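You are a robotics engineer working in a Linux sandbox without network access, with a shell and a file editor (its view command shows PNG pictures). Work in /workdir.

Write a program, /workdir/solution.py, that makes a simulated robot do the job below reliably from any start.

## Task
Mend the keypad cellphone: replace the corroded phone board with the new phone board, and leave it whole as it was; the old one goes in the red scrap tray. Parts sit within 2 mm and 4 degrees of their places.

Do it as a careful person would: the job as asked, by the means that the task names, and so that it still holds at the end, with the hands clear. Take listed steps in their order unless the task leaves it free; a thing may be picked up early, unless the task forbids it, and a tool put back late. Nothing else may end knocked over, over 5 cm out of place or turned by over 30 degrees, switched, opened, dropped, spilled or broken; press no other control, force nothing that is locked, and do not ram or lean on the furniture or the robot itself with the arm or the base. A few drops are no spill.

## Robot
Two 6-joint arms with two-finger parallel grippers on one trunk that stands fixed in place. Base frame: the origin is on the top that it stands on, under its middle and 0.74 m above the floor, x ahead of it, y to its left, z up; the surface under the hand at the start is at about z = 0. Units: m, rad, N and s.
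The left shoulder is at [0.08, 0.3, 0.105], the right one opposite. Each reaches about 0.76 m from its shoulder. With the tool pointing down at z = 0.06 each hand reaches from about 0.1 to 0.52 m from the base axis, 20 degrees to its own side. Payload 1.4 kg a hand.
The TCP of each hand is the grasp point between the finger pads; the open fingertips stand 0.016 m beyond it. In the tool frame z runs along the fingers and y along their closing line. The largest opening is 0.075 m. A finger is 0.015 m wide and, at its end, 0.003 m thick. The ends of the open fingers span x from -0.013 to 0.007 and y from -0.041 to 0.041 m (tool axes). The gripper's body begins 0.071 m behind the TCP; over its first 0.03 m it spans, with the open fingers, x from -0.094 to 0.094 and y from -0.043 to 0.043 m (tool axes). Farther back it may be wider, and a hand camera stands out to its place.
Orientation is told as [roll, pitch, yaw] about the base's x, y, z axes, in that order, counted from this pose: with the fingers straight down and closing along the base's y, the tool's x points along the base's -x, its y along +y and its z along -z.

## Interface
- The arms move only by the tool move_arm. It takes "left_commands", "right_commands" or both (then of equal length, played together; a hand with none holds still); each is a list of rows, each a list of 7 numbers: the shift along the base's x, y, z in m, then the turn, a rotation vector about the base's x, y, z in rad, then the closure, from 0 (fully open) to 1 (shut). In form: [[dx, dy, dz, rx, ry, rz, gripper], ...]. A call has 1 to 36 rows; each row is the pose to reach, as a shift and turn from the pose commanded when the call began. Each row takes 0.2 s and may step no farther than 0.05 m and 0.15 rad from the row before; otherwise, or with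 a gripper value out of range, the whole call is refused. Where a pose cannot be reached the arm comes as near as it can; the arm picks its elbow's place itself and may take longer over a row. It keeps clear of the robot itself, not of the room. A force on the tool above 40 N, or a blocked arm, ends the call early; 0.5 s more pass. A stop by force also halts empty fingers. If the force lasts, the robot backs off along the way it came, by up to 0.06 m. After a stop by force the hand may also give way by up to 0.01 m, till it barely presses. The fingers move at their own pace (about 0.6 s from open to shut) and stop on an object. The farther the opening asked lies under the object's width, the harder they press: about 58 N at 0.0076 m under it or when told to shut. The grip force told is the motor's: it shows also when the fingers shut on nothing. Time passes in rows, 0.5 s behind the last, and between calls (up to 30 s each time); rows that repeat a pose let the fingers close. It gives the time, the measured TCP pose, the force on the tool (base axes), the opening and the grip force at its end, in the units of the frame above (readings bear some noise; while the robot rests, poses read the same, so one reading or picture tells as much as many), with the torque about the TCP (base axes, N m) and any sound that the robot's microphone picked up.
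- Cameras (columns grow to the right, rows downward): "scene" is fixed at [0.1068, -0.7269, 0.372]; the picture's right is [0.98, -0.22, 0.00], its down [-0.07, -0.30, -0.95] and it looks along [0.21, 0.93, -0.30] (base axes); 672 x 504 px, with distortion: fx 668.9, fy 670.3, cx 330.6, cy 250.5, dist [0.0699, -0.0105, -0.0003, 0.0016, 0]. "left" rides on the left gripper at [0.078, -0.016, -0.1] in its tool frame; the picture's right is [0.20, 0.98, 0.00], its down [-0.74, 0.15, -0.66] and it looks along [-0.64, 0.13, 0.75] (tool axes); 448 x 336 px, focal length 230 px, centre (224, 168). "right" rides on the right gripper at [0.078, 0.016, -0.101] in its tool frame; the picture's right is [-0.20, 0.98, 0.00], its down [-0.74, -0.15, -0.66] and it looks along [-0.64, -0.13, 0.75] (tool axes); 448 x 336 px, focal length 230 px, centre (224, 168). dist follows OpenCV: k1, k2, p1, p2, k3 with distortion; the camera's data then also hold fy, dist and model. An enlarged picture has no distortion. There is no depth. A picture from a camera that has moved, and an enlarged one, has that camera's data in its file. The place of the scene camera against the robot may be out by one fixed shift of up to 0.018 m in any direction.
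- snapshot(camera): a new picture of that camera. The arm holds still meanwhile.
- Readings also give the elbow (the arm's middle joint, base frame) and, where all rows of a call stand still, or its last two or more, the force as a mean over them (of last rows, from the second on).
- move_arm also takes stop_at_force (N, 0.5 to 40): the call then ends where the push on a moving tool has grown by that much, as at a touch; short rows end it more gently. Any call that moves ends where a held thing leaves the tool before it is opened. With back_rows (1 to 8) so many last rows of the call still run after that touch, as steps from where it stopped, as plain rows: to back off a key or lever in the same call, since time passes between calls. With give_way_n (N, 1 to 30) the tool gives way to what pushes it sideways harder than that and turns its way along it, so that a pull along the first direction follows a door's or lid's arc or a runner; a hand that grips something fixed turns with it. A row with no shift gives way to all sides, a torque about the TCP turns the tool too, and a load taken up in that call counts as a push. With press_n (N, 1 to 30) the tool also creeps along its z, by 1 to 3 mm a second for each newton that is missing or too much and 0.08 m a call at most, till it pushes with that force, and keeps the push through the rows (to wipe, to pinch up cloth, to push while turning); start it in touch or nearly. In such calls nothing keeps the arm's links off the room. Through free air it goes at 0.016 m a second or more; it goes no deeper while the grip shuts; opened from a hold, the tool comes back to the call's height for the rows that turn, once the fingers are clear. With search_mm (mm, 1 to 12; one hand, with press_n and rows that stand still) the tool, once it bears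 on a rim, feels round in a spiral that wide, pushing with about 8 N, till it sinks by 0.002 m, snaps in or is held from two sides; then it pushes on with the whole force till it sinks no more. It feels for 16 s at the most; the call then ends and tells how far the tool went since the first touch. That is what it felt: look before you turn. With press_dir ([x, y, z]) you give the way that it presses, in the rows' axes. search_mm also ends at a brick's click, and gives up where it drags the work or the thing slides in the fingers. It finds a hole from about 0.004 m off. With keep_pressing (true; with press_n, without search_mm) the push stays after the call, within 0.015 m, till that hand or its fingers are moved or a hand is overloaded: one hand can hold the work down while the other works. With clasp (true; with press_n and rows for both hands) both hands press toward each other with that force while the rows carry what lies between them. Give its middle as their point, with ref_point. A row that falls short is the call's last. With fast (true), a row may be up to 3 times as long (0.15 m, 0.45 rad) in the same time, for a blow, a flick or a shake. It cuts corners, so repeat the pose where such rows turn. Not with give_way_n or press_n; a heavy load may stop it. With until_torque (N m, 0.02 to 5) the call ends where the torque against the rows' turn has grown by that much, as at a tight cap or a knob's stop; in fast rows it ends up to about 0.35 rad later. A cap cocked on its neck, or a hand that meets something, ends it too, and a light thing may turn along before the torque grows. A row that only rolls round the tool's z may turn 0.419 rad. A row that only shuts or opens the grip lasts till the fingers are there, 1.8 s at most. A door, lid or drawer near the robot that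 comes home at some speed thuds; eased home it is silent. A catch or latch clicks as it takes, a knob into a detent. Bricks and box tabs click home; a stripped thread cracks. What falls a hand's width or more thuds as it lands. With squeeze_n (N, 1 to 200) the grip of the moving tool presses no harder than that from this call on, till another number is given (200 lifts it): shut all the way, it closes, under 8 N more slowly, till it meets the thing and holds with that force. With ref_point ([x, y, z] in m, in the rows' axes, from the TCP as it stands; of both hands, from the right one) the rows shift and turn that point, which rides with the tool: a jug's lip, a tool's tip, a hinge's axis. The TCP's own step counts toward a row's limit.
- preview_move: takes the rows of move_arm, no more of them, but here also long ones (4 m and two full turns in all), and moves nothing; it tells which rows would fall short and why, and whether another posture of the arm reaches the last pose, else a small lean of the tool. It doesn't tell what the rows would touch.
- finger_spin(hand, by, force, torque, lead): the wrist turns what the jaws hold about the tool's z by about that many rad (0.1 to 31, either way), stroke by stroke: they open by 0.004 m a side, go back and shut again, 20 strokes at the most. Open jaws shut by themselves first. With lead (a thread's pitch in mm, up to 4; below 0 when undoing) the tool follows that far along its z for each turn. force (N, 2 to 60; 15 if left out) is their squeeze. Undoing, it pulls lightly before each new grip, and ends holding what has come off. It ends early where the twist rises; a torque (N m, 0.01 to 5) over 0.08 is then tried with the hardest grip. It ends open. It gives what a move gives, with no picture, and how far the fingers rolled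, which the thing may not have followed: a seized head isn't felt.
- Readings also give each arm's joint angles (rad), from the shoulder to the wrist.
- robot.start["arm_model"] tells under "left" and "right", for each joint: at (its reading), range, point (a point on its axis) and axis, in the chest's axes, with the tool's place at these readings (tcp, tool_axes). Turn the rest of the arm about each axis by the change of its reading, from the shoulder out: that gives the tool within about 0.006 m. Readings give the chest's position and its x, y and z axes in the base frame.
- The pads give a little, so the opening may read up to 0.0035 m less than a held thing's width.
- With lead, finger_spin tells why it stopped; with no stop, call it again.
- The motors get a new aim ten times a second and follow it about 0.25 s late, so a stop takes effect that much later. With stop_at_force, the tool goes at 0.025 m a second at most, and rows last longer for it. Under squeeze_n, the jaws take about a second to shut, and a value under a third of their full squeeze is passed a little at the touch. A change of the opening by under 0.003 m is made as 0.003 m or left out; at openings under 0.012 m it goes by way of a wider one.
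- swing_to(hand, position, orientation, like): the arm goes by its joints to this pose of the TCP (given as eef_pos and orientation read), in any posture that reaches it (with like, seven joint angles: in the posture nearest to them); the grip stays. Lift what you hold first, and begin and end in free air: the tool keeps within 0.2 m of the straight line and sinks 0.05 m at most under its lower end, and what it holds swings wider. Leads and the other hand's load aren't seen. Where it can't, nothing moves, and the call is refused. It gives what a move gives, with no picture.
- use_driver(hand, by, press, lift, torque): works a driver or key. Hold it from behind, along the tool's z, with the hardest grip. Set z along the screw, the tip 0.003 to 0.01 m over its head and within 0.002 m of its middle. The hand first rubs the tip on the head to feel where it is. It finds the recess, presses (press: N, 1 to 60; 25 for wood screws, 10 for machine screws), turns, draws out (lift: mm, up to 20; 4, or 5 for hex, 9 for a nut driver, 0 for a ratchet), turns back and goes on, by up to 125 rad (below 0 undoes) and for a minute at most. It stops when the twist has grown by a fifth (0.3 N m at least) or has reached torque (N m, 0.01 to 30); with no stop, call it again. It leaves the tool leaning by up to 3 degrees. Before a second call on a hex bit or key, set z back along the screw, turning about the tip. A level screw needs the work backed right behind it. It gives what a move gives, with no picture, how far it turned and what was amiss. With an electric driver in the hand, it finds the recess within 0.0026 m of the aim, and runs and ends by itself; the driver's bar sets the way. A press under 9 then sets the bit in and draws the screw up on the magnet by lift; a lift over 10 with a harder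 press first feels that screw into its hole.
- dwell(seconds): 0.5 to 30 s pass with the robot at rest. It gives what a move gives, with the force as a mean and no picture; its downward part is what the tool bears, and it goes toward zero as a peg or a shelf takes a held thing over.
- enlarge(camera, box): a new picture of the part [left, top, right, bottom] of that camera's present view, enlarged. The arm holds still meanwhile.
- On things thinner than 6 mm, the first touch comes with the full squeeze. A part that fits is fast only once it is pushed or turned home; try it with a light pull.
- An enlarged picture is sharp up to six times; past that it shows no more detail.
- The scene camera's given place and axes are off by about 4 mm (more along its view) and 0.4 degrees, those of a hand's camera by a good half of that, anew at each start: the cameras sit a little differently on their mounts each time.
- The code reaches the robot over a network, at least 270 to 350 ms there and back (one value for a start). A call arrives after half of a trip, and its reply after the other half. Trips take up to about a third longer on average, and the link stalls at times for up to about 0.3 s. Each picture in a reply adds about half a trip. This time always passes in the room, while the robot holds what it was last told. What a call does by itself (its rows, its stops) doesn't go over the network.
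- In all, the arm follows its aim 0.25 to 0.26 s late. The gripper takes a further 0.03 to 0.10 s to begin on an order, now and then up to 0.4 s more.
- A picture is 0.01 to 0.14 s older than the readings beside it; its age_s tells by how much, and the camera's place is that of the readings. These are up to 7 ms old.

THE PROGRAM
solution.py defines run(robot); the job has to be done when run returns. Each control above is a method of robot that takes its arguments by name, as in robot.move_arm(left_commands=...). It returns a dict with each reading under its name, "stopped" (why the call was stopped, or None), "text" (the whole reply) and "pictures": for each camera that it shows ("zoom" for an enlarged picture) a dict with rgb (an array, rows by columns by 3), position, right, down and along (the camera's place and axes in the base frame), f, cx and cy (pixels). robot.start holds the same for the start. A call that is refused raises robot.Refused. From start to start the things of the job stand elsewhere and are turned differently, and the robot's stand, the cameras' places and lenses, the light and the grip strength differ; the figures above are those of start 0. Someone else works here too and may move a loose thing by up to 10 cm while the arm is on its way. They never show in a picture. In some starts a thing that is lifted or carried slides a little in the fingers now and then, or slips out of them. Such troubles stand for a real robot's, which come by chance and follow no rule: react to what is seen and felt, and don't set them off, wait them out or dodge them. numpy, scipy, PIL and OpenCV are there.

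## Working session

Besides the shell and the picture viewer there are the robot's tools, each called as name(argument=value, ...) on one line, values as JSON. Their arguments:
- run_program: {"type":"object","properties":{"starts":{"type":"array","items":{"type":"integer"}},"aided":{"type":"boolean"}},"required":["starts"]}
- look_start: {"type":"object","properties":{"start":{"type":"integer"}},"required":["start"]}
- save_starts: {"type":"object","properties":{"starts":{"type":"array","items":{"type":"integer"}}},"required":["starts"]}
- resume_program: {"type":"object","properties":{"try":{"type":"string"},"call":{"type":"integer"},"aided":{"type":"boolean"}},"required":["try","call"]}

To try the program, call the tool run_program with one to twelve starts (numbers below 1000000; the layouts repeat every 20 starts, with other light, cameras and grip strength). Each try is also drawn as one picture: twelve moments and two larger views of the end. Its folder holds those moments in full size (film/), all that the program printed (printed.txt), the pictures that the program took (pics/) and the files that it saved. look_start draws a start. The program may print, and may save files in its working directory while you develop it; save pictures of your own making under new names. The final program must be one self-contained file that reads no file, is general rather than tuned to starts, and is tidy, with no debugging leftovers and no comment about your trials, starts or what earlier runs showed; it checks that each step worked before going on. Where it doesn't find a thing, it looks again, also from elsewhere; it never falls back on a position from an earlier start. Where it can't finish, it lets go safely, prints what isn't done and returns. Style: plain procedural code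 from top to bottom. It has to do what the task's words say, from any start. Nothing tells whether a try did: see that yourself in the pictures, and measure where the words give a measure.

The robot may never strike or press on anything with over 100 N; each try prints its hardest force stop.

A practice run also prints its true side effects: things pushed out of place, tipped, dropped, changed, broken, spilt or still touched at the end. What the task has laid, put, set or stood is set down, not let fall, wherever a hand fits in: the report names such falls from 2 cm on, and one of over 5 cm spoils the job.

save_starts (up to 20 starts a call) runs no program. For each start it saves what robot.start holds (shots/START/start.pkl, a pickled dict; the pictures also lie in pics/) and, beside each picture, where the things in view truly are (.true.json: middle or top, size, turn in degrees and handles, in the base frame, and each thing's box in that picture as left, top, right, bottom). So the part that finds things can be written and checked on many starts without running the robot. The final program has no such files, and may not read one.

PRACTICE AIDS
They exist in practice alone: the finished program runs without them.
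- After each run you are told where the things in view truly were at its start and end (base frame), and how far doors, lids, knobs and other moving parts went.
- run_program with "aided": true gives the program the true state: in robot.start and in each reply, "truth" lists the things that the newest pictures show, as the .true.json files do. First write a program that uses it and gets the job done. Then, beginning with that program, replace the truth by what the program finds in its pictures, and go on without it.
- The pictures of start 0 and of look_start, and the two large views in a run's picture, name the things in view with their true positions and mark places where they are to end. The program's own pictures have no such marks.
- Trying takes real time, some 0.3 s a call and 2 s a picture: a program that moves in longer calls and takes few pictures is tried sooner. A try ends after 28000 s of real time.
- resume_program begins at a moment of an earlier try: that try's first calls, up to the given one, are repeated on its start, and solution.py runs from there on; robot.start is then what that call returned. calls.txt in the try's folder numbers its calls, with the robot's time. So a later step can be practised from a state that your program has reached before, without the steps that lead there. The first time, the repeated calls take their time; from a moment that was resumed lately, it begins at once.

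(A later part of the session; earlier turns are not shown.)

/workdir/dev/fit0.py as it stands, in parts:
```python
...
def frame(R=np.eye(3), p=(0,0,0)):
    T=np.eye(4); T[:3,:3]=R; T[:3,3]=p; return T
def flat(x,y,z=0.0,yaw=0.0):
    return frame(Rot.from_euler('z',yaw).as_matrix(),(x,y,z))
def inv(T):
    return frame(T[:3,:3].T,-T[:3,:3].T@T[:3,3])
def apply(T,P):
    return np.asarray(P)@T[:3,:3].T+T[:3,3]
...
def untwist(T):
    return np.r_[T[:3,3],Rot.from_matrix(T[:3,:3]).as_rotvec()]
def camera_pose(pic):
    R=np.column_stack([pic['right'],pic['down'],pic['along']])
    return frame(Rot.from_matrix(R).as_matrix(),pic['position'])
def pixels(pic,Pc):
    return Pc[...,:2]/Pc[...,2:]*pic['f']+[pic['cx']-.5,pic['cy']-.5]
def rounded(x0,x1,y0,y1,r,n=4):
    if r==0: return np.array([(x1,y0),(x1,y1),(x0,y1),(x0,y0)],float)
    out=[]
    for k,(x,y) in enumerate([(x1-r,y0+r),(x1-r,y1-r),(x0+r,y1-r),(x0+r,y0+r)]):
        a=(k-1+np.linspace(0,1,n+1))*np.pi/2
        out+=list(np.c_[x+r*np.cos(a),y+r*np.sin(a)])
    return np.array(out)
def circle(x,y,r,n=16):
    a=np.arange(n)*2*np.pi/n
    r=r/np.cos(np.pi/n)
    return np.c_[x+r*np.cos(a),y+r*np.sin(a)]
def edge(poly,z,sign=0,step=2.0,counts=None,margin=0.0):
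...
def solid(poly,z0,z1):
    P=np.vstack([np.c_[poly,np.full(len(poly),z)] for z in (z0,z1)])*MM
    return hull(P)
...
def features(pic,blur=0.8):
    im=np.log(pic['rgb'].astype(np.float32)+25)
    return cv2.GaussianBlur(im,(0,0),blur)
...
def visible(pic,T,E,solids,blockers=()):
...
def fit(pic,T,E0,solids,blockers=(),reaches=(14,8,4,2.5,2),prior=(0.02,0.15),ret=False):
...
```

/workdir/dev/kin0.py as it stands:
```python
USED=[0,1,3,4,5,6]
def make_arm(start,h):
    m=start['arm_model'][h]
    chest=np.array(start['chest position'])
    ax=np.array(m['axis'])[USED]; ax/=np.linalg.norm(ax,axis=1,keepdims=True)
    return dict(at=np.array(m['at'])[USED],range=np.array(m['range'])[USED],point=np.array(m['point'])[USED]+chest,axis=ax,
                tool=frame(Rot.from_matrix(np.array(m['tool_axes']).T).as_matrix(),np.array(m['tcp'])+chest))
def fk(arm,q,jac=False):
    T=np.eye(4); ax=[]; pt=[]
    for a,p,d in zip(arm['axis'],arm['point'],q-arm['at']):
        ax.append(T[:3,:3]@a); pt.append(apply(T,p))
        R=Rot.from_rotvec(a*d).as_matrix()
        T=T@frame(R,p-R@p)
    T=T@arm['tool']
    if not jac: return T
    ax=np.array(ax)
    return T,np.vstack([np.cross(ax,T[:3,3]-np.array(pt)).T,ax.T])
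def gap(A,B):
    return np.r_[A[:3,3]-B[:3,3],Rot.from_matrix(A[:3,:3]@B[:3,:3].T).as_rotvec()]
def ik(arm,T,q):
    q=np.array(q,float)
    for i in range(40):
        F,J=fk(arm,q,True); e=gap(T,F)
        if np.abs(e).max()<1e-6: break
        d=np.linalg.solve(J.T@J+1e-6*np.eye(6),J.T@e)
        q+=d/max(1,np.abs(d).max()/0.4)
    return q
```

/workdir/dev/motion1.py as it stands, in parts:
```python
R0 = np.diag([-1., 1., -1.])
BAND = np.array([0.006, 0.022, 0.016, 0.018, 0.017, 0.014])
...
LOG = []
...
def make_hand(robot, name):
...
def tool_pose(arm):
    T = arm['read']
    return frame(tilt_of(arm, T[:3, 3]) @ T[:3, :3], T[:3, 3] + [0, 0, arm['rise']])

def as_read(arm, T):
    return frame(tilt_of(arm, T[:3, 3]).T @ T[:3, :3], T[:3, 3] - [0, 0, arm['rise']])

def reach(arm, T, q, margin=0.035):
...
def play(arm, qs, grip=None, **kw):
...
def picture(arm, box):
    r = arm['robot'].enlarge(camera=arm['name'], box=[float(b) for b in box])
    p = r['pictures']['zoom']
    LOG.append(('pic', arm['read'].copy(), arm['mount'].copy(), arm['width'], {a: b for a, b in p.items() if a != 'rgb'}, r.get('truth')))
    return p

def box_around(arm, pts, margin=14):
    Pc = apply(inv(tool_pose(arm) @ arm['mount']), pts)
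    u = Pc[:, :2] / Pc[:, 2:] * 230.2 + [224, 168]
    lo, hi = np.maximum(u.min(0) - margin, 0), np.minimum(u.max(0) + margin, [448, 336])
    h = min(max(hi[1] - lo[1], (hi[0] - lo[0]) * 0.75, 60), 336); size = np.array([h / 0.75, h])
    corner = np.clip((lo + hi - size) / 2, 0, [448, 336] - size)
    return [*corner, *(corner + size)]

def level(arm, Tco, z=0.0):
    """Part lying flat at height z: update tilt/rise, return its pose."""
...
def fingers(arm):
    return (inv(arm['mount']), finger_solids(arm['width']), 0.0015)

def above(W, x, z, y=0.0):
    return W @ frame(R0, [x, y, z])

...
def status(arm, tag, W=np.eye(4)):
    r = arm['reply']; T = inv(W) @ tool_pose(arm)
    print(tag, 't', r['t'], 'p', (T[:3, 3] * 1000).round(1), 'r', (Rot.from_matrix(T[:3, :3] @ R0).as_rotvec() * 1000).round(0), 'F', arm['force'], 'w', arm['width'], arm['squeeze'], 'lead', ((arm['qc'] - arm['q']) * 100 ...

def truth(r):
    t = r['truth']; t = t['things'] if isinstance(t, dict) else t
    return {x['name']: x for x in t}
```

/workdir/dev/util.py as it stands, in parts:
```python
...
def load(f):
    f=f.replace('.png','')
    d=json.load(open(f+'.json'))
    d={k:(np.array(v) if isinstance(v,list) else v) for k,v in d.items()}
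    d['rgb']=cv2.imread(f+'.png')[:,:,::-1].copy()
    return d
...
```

View /workdir/pics/a.png

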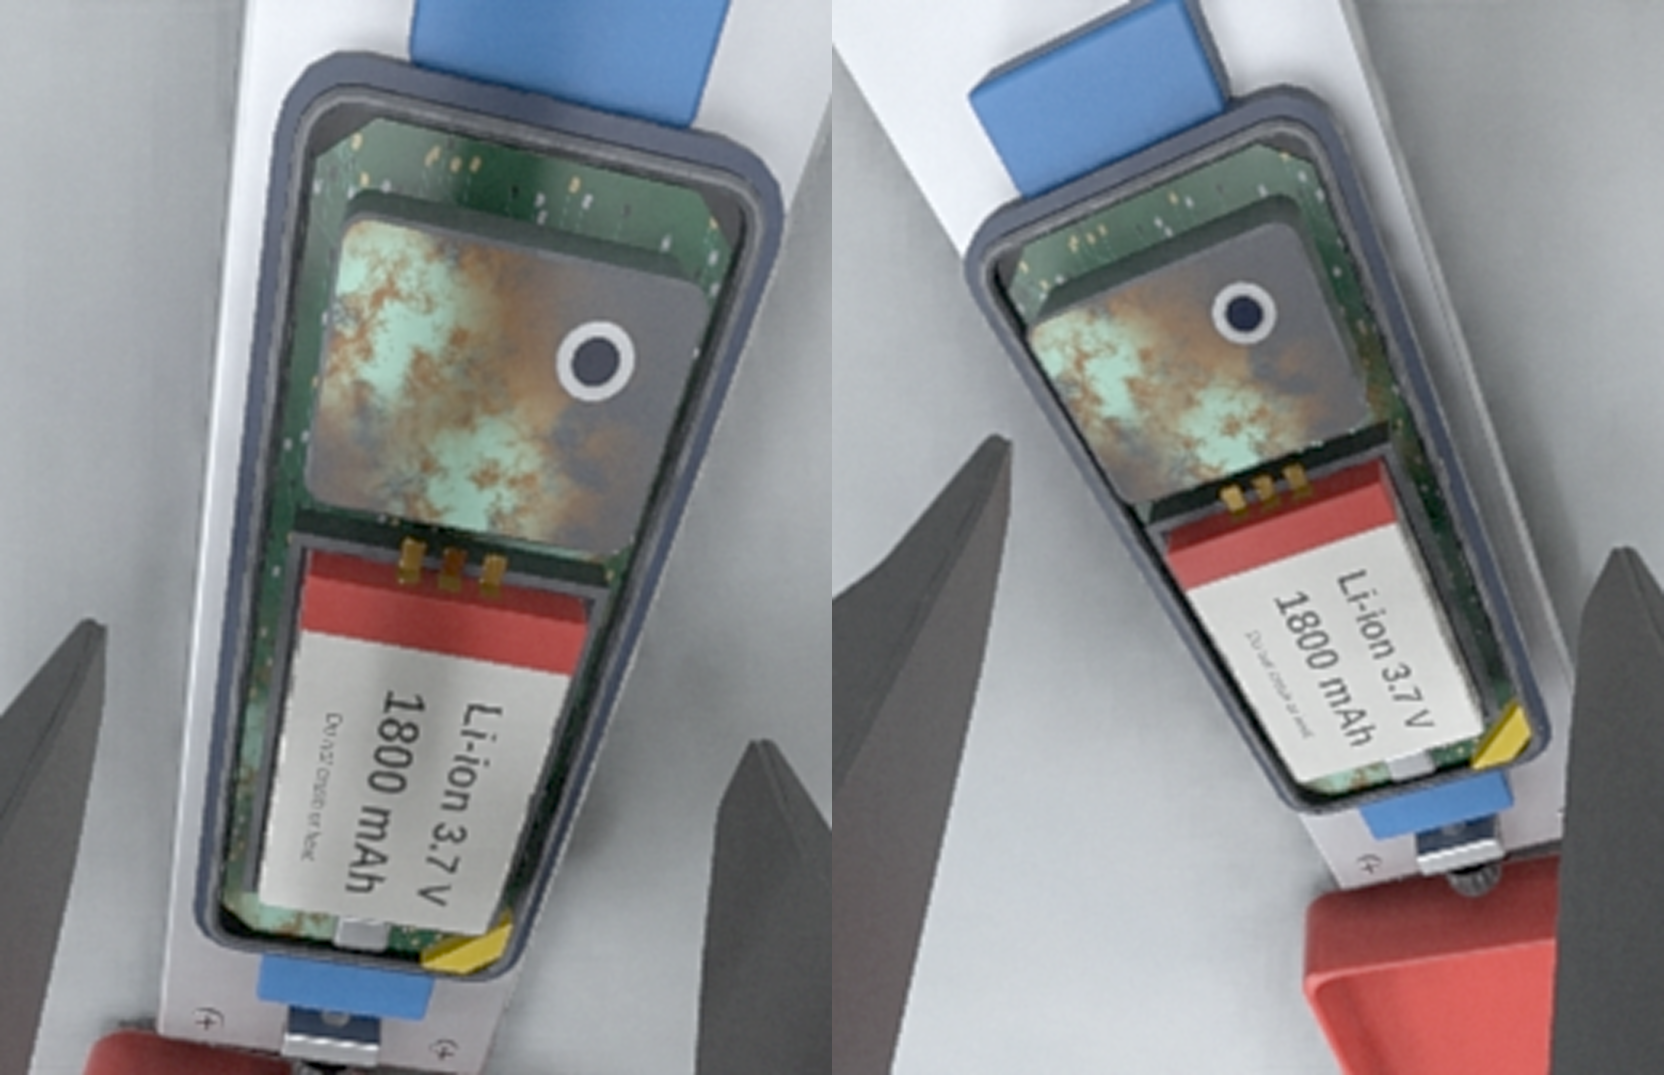

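View /workdir/pics/b.png

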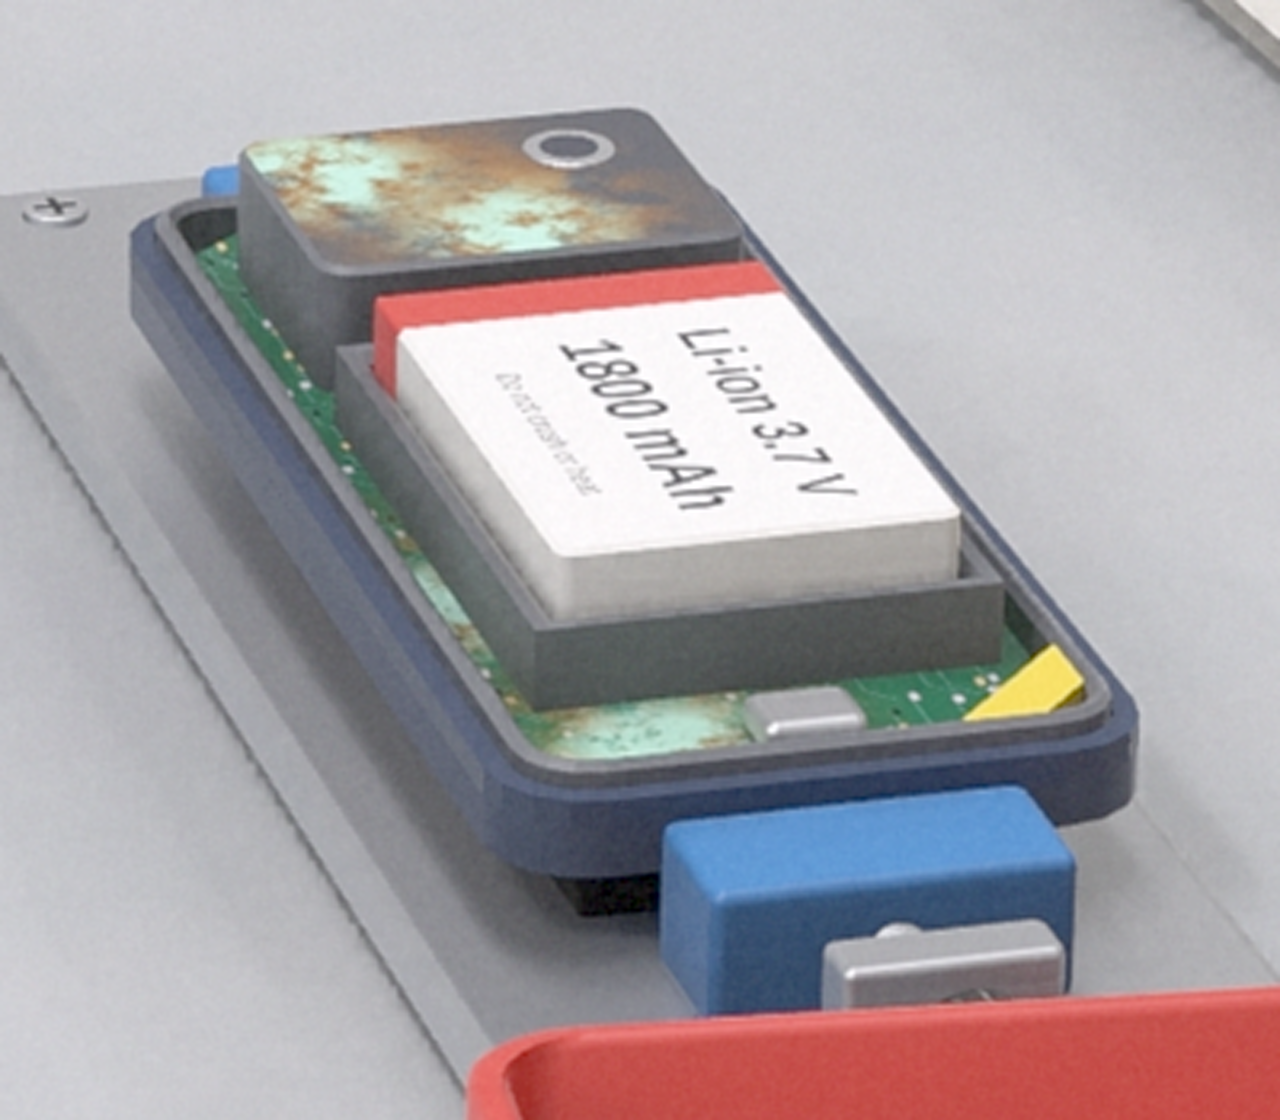

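```bash
cd /workdir; cat > dev/models2.py <<'E'
D=dict(plx=102.4,ply=32.5,plz=6.0,scx=95.7,scy=23.1,scr=2.6,scz=6.6,jx=76,jy=15,jz=18,
 hx=62,hy=27,hr=8,hz0=14,hz1=21,lox=59.6,loy=24.6,lor=5.6,lz=23.5,lix=58,liy=23.3,lir=4.2,
 cvz=13.5,clx=-42,cly=9,clo=5.47,cli=3.69,clz=14.3,
 pcx=57.1,pcy=22.4,pcc=5,pck=11.8,pcz=1.2,spx0=-51,spx1=-21,spy=19,spr=3,spz=13,blx=-42,bly=9,blo=4,bli=2.5,blz=13.6,
 frx0=-15.2,frx1=43.2,fry=19.6,frz=8.7,flx0=-12.9,flx1=40.9,fly=17.35,flz=6.2,gx0=-16.7,gx1=-13,gw=1.35,gy=5,gz=8.9,
 btx=26.5,bty=17,btz=8,btr=-20.5)
CNT={}
def E_(name,poly,z,sign=0,step=2.0):
    e,c=edge(poly,z,sign,step,CNT.get(name)); CNT[name]=c
    return e
def box(x,y,r=0): return rounded(-x,x,-y,y,r)
def pcb(d):
    x,y,c,k=d['pcx'],d['pcy'],d['pcc'],d['pck']
    return np.array([(x-c,-y),(x,-y+c),(x,y-k),(x-k,y),(-x+c,y),(-x,y-c),(-x,-y+c),(-x+c,-y)])
def rig(d):
    pl=box(d['plx'],d['ply']); jw=box(d['jx'],d['jy']); h=box(d['hx'],d['hy'],d['hr'])
    E=[E_('scr',circle(sx*d['scx'],sy*d['scy'],d['scr'],12),d['scz'],0) for sx in(-1,1) for sy in(-1,1)]
    E+=[E_('jaw',jw,d['jz'],-1,1.5),E_('jawb',jw,d['plz'],-1,1.5),E_('pl',pl,d['plz'],1,3),E_('hb',h,d['hz0'],-1),E_('ht',h,d['hz1'],-1),
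        E_('li',box(d['lix'],d['liy'],d['lir']),d['lz'],-1)]
    S=[solid(pl,0,d['plz']),solid(jw,0,d['jz']),solid(h,d['hz0'],d['hz1'])]
    return np.vstack(E),S
def cover(d):
    h=box(d['hx'],d['hy'],d['hr'])
    E=[E_('cvb',h,0,-1),E_('cv',h,d['cvz'],-1),E_('clo',circle(d['clx'],d['cly'],d['clo']),d['clz'],1),E_('cli',circle(d['clx'],d['cly'],d['cli']),d['clz'],-1)]
    return np.vstack(E),[solid(h,0,d['cvz'])]
def board(d):
    p=pcb(d); sp=rounded(d['spx0'],d['spx1'],-d['spy'],d['spy'],d['spr'],2); fr=rounded(d['frx0'],d['frx1'],-d['fry'],d['fry'],0)
    fl=rounded(d['flx0'],d['flx1'],-d['fly'],d['fly'],0)
    E=[E_('pcb',p,d['pcz'],0),E_('sp',sp,d['spz']),E_('spb',sp,d['pcz'],-1),E_('blo',circle(d['blx'],d['bly'],d['blo']),d['blz'],1),E_('bli',circle(d['blx'],d['bly'],d['bli']),d['blz'],-1),
       E_('fr',fr,d['frz']),E_('fl',fl,d['flz'],1)]
    for y in(-1,0,1): E.append(E_('g',rounded(d['gx0'],d['gx1'],y*d['gy']-d['gw'],y*d['gy']+d['gw'],0),d['gz'],1,1.2))
    S=[solid(p,0,d['pcz']),solid(sp,0,d['spz'])]
    for b in [(d['frx0'],d['flx0'],-d['fry'],d['fry']),(d['flx1'],d['frx1'],-d['fry'],d['fry']),(d['frx0'],d['frx1'],-d['fry'],-d['fly']),(d['frx0'],d['frx1'],d['fly'],d['fry'])]:
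        S.append(solid(rounded(*b,0),0,d['frz']-.3))
    return np.vstack(E),S
def battery(d):
    b=box(d['btx'],d['bty'])
    E=[E_('btw',rounded(d['btr'],d['btx'],-d['bty'],d['bty'],0),d['btz'],1,1.2),E_('btr',b,d['btz'],0,1.2),E_('btb',b,0,0,1.2)]
    E[1]=E[1][E[1][:,0]<-0.0205]
    return np.vstack(E),[solid(b,0,d['btz'])]
def moved(model,T):
    E,S=model; E=E.copy(); E[:,:3]=apply(T,E[:,:3]); E[:,3:6]=E[:,3:6]@T[:3,:3].T
    return E,[H@inv(T) for H in S]
def merged(*ms):
    return np.vstack([m[0] for m in ms]),[H for m in ms for H in m[1]]
def coarse(pic,T,E,S,blockers=(),rng=60,yaws=(-.08,-.04,0,.04,.08),scales=(-.1,-.05,0,.05,.1)):
    img=features(pic,1.5)
    gx=cv2.Sobel(img,cv2.CV_32F,1,0).mean(2)/8; gy=cv2.Sobel(img,cv2.CV_32F,0,1).mean(2)/8
    best=[]
    sh=np.stack(np.meshgrid(*[np.arange(-rng,rng+1,2.)]*2),-1).reshape(-1,2)
    for dz in scales:
      for yaw in yaws:
        T1=T@flat(0,0,0,yaw); T1[:3,3]*=1+dz
        e=E[visible(pic,T1,E,S,blockers)]
        u=pixels(pic,apply(T1,e[:,:3])); t=pixels(pic,apply(T1,e[:,:3]+1e-4*e[:,3:6]))-u
        t/=np.linalg.norm(t,axis=1,keepdims=True); n=np.c_[t[:,1],-t[:,0]]
        q=(u[None]+sh[:,None]).astype(np.float32)
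        g=cv2.remap(gx,q[...,0],q[...,1],0)*n[:,0]+cv2.remap(gy,q[...,0],q[...,1],0)*n[:,1]
        sc=np.clip(np.where(e[:,6]==0,np.abs(g),g*e[:,6]),0,0.06).mean(1)
        k=sc.argmax(); d=sh[k]/pic['f']
        best.append((sc[k],frame(Rot.from_rotvec([-d[1],d[0],0]).as_matrix())@T1))
    return max(best,key=lambda b:b[0])[1]
E
cat > dev/motion2.py <<'E'

import itertools
KICK = np.array([0.015, 0.034, 0.027, 0.033, 0.029, 0.019])
SUBSETS = np.array(list(itertools.product((False, True), repeat=6)))

def seed(arm, T):
    d = T[:3, 3] - arm['point'][0]
    return np.array([-np.arctan2(d[1], d[0]), 0.5, 1.5, 1.1, 1.57, 0.0])

def solve(arm, T):
    B = as_read(arm, T)
    return reach(arm, B, seed(arm, B))

def travel(arm, goals, step=0.03, grip=None, hold=1, **kw):
    qs = []; q = arm['q']
    for G in goals:
        qa, qb = q, solve(arm, G)
        A, B = fk(arm, qa), fk(arm, qb)
        n = int(max(np.linalg.norm(B[:3, 3] - A[:3, 3]) / step, np.abs(qb - qa).max() / (step * 4))) + 1
        for i in range(1, n + 1):
            q1 = qa + (qb - qa) * i / n
            q1 = reach(arm, frame(fk(arm, q1)[:3, :3], A[:3, 3] + (B[:3, 3] - A[:3, 3]) * i / n), q1)
            lead = BAND * np.clip((q1 - q) * n / 0.006, -1, 1)
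            if i == 1: qs.append(q + lead * 0.8)
            qs.append(q1 + lead); q = q1
    return play(arm, qs + qs[-1:] * hold + [q + 0.3 * lead], grip, **kw)

def settle(arm, goal, tol=0.0005, tries=12, about=np.zeros(3), weights=(1, 1, .6, .025, .025, .05), verbose=False):
    B = fk(arm, solve(arm, goal)); w = np.array(weights)
    kick = arm.setdefault('kick', np.array([KICK, KICK]))
    for i in range(tries + 1):
        lever = arm['read'][:3, :3] @ about
        J = fk(arm, arm['q'], True)[1]; e = gap(B, arm['read'])
        J[:3] += np.cross(J[3:].T, lever).T; e[:3] += np.cross(e[3:], lever)
        J = J * w[:, None]; raw = e.copy(); e = e * w
        if np.linalg.norm(e) < tol or i == tries: break
        best = None
        for s in SUBSETS[1:]:
            d = np.zeros(6); d[s] = np.linalg.lstsq(J[:, s], e, rcond=None)[0]
            cost = np.sum((e - J @ d) ** 2) + np.sum((J ** 2).sum(0) * s * (0.0008 + 0.2 * np.abs(d)) ** 2)
            if best is None or cost < best[0]: best = cost, d
        d = best[1]; d *= min(1, 0.02 / np.abs(d).max())
        q = arm['q']; side = (d > 0).astype(int); j = np.arange(6); s = np.sign(d)
        if not play(arm, [q + s * kick[side, j] + 2 * d * 0.85, q + d * 0.5, q + d * 0.5]): break
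        got = (arm['q'] - q) * s
        short = np.abs(d) * 0.85 - got
        kick[side, j] += np.abs(s) * (np.clip(short * 0.8, -0.005, 0.005) + 0.0015 * (got < 0.0007))
        np.clip(kick, KICK * 0.3, KICK + 0.025, out=kick)
        if verbose: print('     ', i, (raw * 1000).round(1), 'd', (d * 1000).round(1), 'got', ((arm['q'] - q) * 1000).round(1))
    print('   settle', i, (raw * 1000).round(1), 'kick', (kick * 1000).round(0).tolist())
    return np.linalg.norm(e) < tol
E
cat > dev/e8.py <<'E'
import pickle
np.set_printoptions(precision=4, suppress=True, linewidth=200)
def scene_zoom(robot, P, w):
    p = robot.start['pictures']['scene']; u = pixels(p, apply(inv(camera_pose(p)), P))
    try: return robot.enlarge(camera='scene', box=[float(x) for x in (u[0]-w/2, u[1]-w*3/8, u[0]+w/2, u[1]+w*3/8)])
    except robot.Refused: pass
RIG = rig(D)
COVER = dict(name='cover', model=cover(D), seat=flat(0, 0, .021), hold=above(np.eye(4), -.015, .0195), width=.054, squeeze=60, rim=.0025)
BATTERY = dict(name='battery', model=battery(D), seat=flat(.014, 0, .024), hold=above(np.eye(4), -.008, .0197), width=.034, squeeze=20, rim=.0027)
BOARD = dict(name='board', model=board(D), seat=flat(0, 0, .018), hold=above(np.eye(4), -.034, .023), width=.038, squeeze=30, rim=.0055)
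def stack(*parts): return merged(RIG, *[moved(p['model'], p['seat']) for p in parts])
def up(T, h): return flat(0, 0, h) @ T
def show(T): return (untwist(T) * 1000).round(1)

def look(arm, model, W, rng=0, held=None, tag=''):
    E, S = model
    pts = apply(W, E[:, :3])
    if held: pts = np.vstack([pts, apply(tool_pose(arm) @ held['in'], held['model'][0][:, :3])])
    pic = picture(arm, box_around(arm, pts, 10 + rng / 2))
    T = inv(tool_pose(arm) @ arm['mount']) @ W; bl = [fingers(arm)]
    if held:
        r = fit(pic, inv(arm['mount']) @ held['in'], *held['model'], bl, reaches=(8, 5, 3, 2), prior=(0.003, 0.04))
        held['in'] = arm['mount'] @ r['T']
        print('   in hand', round(r['share'], 2), r['n'], show(held['hold'] @ held['in']), (r['sd'] * 1000).round(1))
        LOG.append(('fit', held['name'], r['T'], list(bl), True))
        bl.append((r['T'], held['model'][1], 0.001))
    if rng: T = coarse(pic, T, E, S, bl, rng)
    r = fit(pic, T, E, S, bl, reaches=(8, 5, 3, 2), prior=(0.02, 0.08) if rng else (0.004, 0.02))
    LOG.append(('fit', tag, r['T'], list(bl), False))
    W1 = level(arm, r['T'])
    print('   look', tag, round(r['share'], 2), r['n'], round(r['rms'], 2), 'dW', show(inv(W) @ W1), (r['sd'] * 1000).round(1), 'tilt', arm['tilt'], 'rise', round(arm['rise'], 4))
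    return W1

def lift(arm, z=0.085):
    T = tool_pose(arm); travel(arm, [up(T, z - T[2, 3])], step=0.012)

def grasp(arm, part, model, W, seat, tag):
    G = seat @ part['hold']; opening = max(0, 1 - (part['width'] + 0.014) / 0.075)
    travel(arm, [above(W, G[0, 3] - 0.02, 0.09)], grip=opening, hold=2)
    W = look(arm, model, W, 50, tag=tag)
    travel(arm, [up(W @ G, 0.018)], step=0.012); settle(arm, up(W @ G, 0.018), 0.001)
    W = look(arm, model, W, tag=tag)
    travel(arm, [up(W @ G, 0.002)], step=0.005); settle(arm, W @ G, verbose=True)
    W = look(arm, model, W, tag=tag); settle(arm, W @ G, 0.0006)
    status(arm, 'at grip', W @ G @ frame(R0))
    play(arm, [arm['qc']] * 7, grip=1.0, squeeze_n=part['squeeze']); status(arm, 'gripped', W @ G @ frame(R0))
    part['in'] = inv(tool_pose(arm)) @ W @ seat
    q = arm['q'].copy(); T0 = tool_pose(arm)
    for i in range(1, 14):
        q1 = solve(arm, up(T0, 0.006 * i))
        play(arm, [q1 + BAND * np.clip((q1 - q) / .003, -1, 1)]); status(arm, 'pull', W @ G @ frame(R0))
        if tool_pose(arm)[2, 3] > T0[2, 3] + 0.008: break
    lift(arm, T0[2, 3] + 0.025)
    W = look(arm, *(part.get('under') or (RIG,)), W, held=part, tag=part['utag']) if seat[2, 3] > 0 else W
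    lift(arm)
    return W

def release(arm, part):
    play(arm, [arm['qc']] * 4, grip=max(0, 1 - (part['width'] + 0.012) / 0.075))

def lay(arm, part, P):
    G = P @ inv(part['in'])
    travel(arm, [up(G, 0.085 - G[2, 3]), up(G, 0.015)]); settle(arm, up(G, 0.015), 0.002)
    travel(arm, [up(G, -0.006)], step=0.004); status(arm, 'laid', G @ frame(R0))
    P = tool_pose(arm) @ part['in']; P[2, 3] = 0
    release(arm, part); lift(arm)
    return P

def insert(arm, part, W):
    model, tag = part['under'][0], part['utag']
    def goal(h): return up(W @ part['seat'], h) @ inv(part['in'])
    def err(): return show(inv(W @ part['seat']) @ tool_pose(arm) @ part['in'])
    travel(arm, [goal(0.04)], hold=2)
    W = look(arm, model, W, 30, part, tag); print('err', err())
    travel(arm, [goal(part['rim'] + 0.008)], step=0.008)
    for h in (0.008, 0.003, 0.002, 0.002, 0.002):
        settle(arm, goal(part['rim'] + h), 0.0004 if h < .004 else .001, about=part['in'][:3, 3], verbose=h < .004)
        W = look(arm, model, W, 0, part, tag); e = err(); print('err', e)
        if h < 0.0025 and max(abs(e[0]), abs(e[1]) + abs(e[5]) * .05) < 0.5: break
    for h in np.arange(part['rim'] + 0.0005, -0.001, -0.0015):
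        settle(arm, goal(h), 0.0005, 5, about=part['in'][:3, 3]); print('down', h, err(), arm['force'])
    W = look(arm, model, W, 0, part, tag); print('err', err())
    q = arm['q'].copy()
    for d in (0.004, 0.010, 0.016):
        q1 = solve(arm, goal(-d)); play(arm, [q1 + BAND * np.clip((q1 - q) / .006, -1, 1)] * 2); print('push', d, err(), arm['force'])
    W = look(arm, model, W, 0, part, tag); print('err', err())
    play(arm, [arm['q']] * 2)
    release(arm, part); lift(arm)
    travel(arm, [above(W, -0.03, 0.075)], grip=0.0, hold=2)
    W = look(arm, merged(model, moved(part['model'], part['seat'])), W, 20, tag=tag + '+' + part['name'])
    scene_zoom(arm['robot'], W[:3, 3] + [0, 0, .02], 130)
    print(truth(arm['reply']))
    return W

def body(robot):
    arm = make_hand(robot, 'left'); t = truth(robot.start)
    def at(n): return flat(*t[n]['centre'][:2], 0, np.radians(t[n]['yaw']))
    W = at('blue back cover'); N = at('new phone board'); tray = at('red scrap tray')
    COVER.update(under=(stack(BOARD, BATTERY),), utag='rig+board+battery'); BATTERY.update(under=(stack(BOARD),), utag='rig+board'); BOARD.update(under=(RIG,), utag='rig')
    W = grasp(arm, COVER, stack(COVER), W, COVER['seat'], 'rig+cover')
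    Pc = lay(arm, COVER, flat(0.36, 0.38, 0, -0.6))
    W = grasp(arm, BATTERY, stack(BOARD, BATTERY), W, BATTERY['seat'], 'rig+board+battery')
    Pb = lay(arm, BATTERY, flat(0.25, 0.12, 0, -np.pi / 2))
    W = grasp(arm, BOARD, stack(BOARD), W, BOARD['seat'], 'rig+board')
    lay(arm, BOARD, up(tray, 0.004))
    print(truth(arm['reply']))
    grasp(arm, BOARD, BOARD['model'], N, np.eye(4), 'board')
    W = insert(arm, BOARD, W)
    grasp(arm, BATTERY, BATTERY['model'], Pb, np.eye(4), 'battery')
    W = insert(arm, BATTERY, W)
    grasp(arm, COVER, COVER['model'], Pc, np.eye(4), 'cover')
    W = insert(arm, COVER, W)

def run(robot):
    try: body(robot)
    finally: pickle.dump(LOG, open('log.pkl', 'wb'))
E
cd dev; cat fit0.py kin0.py models2.py motion1.py motion2.py e8.py > ../solution.py; cd ..; python -c "
import solution as s,pickle,numpy as np
st=pickle.load(open('shots/11/start.pkl','rb'))
arm=s.make_arm(st,'left'); arm.update(tilt=np.zeros(3),rise=0.)
for p in[(0.36,0.38,0.03,-0.6),(0.25,0.12,.03,-1.57),(0.292,-0.183+.034,.03,-1.97),(.292,-.13,.085,-1.97),(.375,.13,.09,-1.57)]:
    T=s.above(s.flat(p[0],p[1],0,p[3]),0,p[2]); q=s.solve(arm,T); print(q,s.gap(T,s.fk(arm,q)))
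"
```

```text
[-0.1625  0.3215  1.8342  0.9859  1.5707 -0.7625] [ 0.  0.  0. -0.  0.  0.]
[ 0.8673  0.1535  2.0464  0.9417  1.5707 -0.7027] [ 0. -0.  0.  0.  0.  0.]
[ 1.1594  1.1922  0.3412  1.5009  1.5752 -0.8243] [ 0.0001 -0.0003  0.0001  0.0963  0.0477  0.0134]
[ 1.1462  0.9967  0.4999  1.5009  1.5793 -0.8404] [ 0.0002 -0.0004  0.0003  0.1272  0.0682  0.0159]
[ 0.5968  0.4259  1.4454  1.2703  1.5707 -0.9733] [-0.  0. -0. -0. -0. -0.]
```

run_program(starts=[18], aided=true)

```text
start 18: the program ran to its end; ended at 575 s after 372 calls; force stops 0; side effects: none; picture: runs/012_start18/film.png
truly, at the start (base frame, m): new phone board middle [0.304, 0.243, 0.007], turned 60.0 degrees; blue back cover middle [0.375, 0.08, 0.028], turned -90.0 degrees; scrap top [0.375, -0.116, 0.004], turned -96.0 degrees; red scrap tray middle [0.375, -0.116, 0.013], turned -96.0 degrees; leaflet middle [0.581, 0.064, 0.133], turned -87.0 degrees
truly, at the end (base frame, m): new phone board middle [0.376, 0.08, 0.025], turned -90.0 degrees; blue back cover middle [0.375, 0.08, 0.029], turned -90.0 degrees; corroded phone board middle [0.378, -0.114, 0.011], turned -95.0 degrees; scrap top [0.375, -0.116, 0.004], turned -96.0 degrees; leaflet middle [0.581, 0.064, 0.133], turned -87.0 degrees; red scrap tray middle [0.375, -0.116, 0.013], turned -96.0 degrees
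9.0, 28.0, 44.0, 31.0, 23.0], [16.0, 28.0, 32.0, 30.0, 28.0, 21.0]]
   in hand 0.63 113 [-0.1  0.  -0.2 -0.9 -1.1  0.7] [ 0.2  0.2  0.3 16.   5.5  1.9]
   look rig+board+battery 0.88 99 0.31 dW [ 0.1 -0.3  0.  -0.   0.  -2.1] [0.1 0.2 0.5 8.3 5.6 3.4] tilt [0.0379 0.0208 0.    ] rise 0.0008
err [ 0.1  0.3  4.8 -6.9  5.   3.6]
   settle 5 [-0.5  0.5 -1.  -5.1 -5.   1.6] kick [[19.0, 57.0, 28.0, 41.0, 31.0, 25.0], [16.0, 34.0, 32.0, 30.0, 33.0, 22.0]]
down 0.003 [ 0.5  0.5  4.  -5.1  5.  -1.4] [-1.8  1.7 -0.7]
   settle 5 [  0.3   0.1  -0.9 -13.2 -11.8  -0.1] kick [[19.0, 57.0, 28.0, 55.0, 31.0, 26.0], [16.0, 41.0, 32.0, 30.0, 35.0, 20.0]]
down 0.0015 [  0.1  -0.3   2.4 -12.   13.    0.7] [-0.5  0.5  0.6]
   settle 5 [  0.4  -0.   -2.2 -18.2  -8.7  -0.3] kick [[19.0, 57.0, 28.0, 58.0, 34.0, 25.0], [16.0, 59.0, 32.0, 30.0, 35.0, 20.0]]
down 0.0 [-0.  -0.4  2.2 -9.  18.   0.7] [ 1.1 -0.8  1.1]
   in hand 0.69 124 [-0.  -0.   0.1 -9.1 -5.3  0. ] [ 0.2  0.1  0.2 12.   3.5  1.8]
   look rig+board+battery 0.88 98 0.32 dW [ 0.3 -0.4  0.  -0.   0.   0.6] [0.1 0.2 0.5 8.1 5.4 2.7] tilt [0.0377 0.0225 0.    ] rise 0.001
err [ -0.3  -0.2   2.7 -18.7  14.6  -0.5]
push 0.004 [-0.1  0.   3.4  1.3 -1.4 -0.7] [ 6.3 -4.8  5.4]
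push 0.01 [-0.   0.1  2.9  8.3 -5.4 -0.7] [ 6.9 -5.1  7.9]
push 0.016 [ -0.3   0.2   2.9  15.3 -10.4  -0.7] [ 5.2 -5.4 10.2]
   in hand 0.64 115 [-0.1  0.  -0.1 -3.1  0.4  0.3] [ 0.2  0.2  0.3 14.7  5.4  1.8]
   look rig+board+battery 0.84 91 0.25 dW [ 0.3  1.1  0.   0.  -0.  -1.8] [0.1 0.2 0.5 9.5 6.  3.9] tilt [0.0439 0.0102 0.    ] rise 0.0013
err [-0.6 -0.6  3.1 35.  -6.1  1.1]
   look rig+board+battery+cover 0.74 329 0.35 dW [-1.8 -1.5 -0.  -0.   0.   4.4] [0.1 0.1 0.2 3.3 2.3 1. ] tilt [0.0186 0.026  0.    ] rise -0.001
{'new phone board': {'name': 'new phone board', 'centre': [0.376, 0.08, 0.025], 'size': [0.114, 0.045, 0.013], 'yaw': -90.0, 'tilt': 0, 'foot_top_z': [0.018, 0.031]}, 'blue back cover': {'name': 'blue back cover', 'centre': [0.375, 0.08, 0.029], 'size': [0.124, 0.054, 0.014], 'yaw': -90.0, 'tilt': 0, 'foot_top_z': [0.022, 0.036]}, 'scrap': {'name': 'scrap', 'top': [0.375, -0.116, 0.004], 'size': [0.164, 0.104], 'yaw': -96.0}, 'leaflet': {'name': 'leaflet', 'centre': [0.581, 0.064, 0.133], 'size': [0.42, 0.193, 0.265], 'yaw': -87.0, 'tilt': 0, 'foot_top_z': [0.0, 0.265]}, 'red scrap tray': {'name': 'red scrap tray', 'centre': [0.375, -0.116, 0.013], 'size': [0.17, 0.11, 0.025], 'yaw': -96.0, 'tilt': 0, 'foot_top_z': [0.0, 0.025]}}
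```

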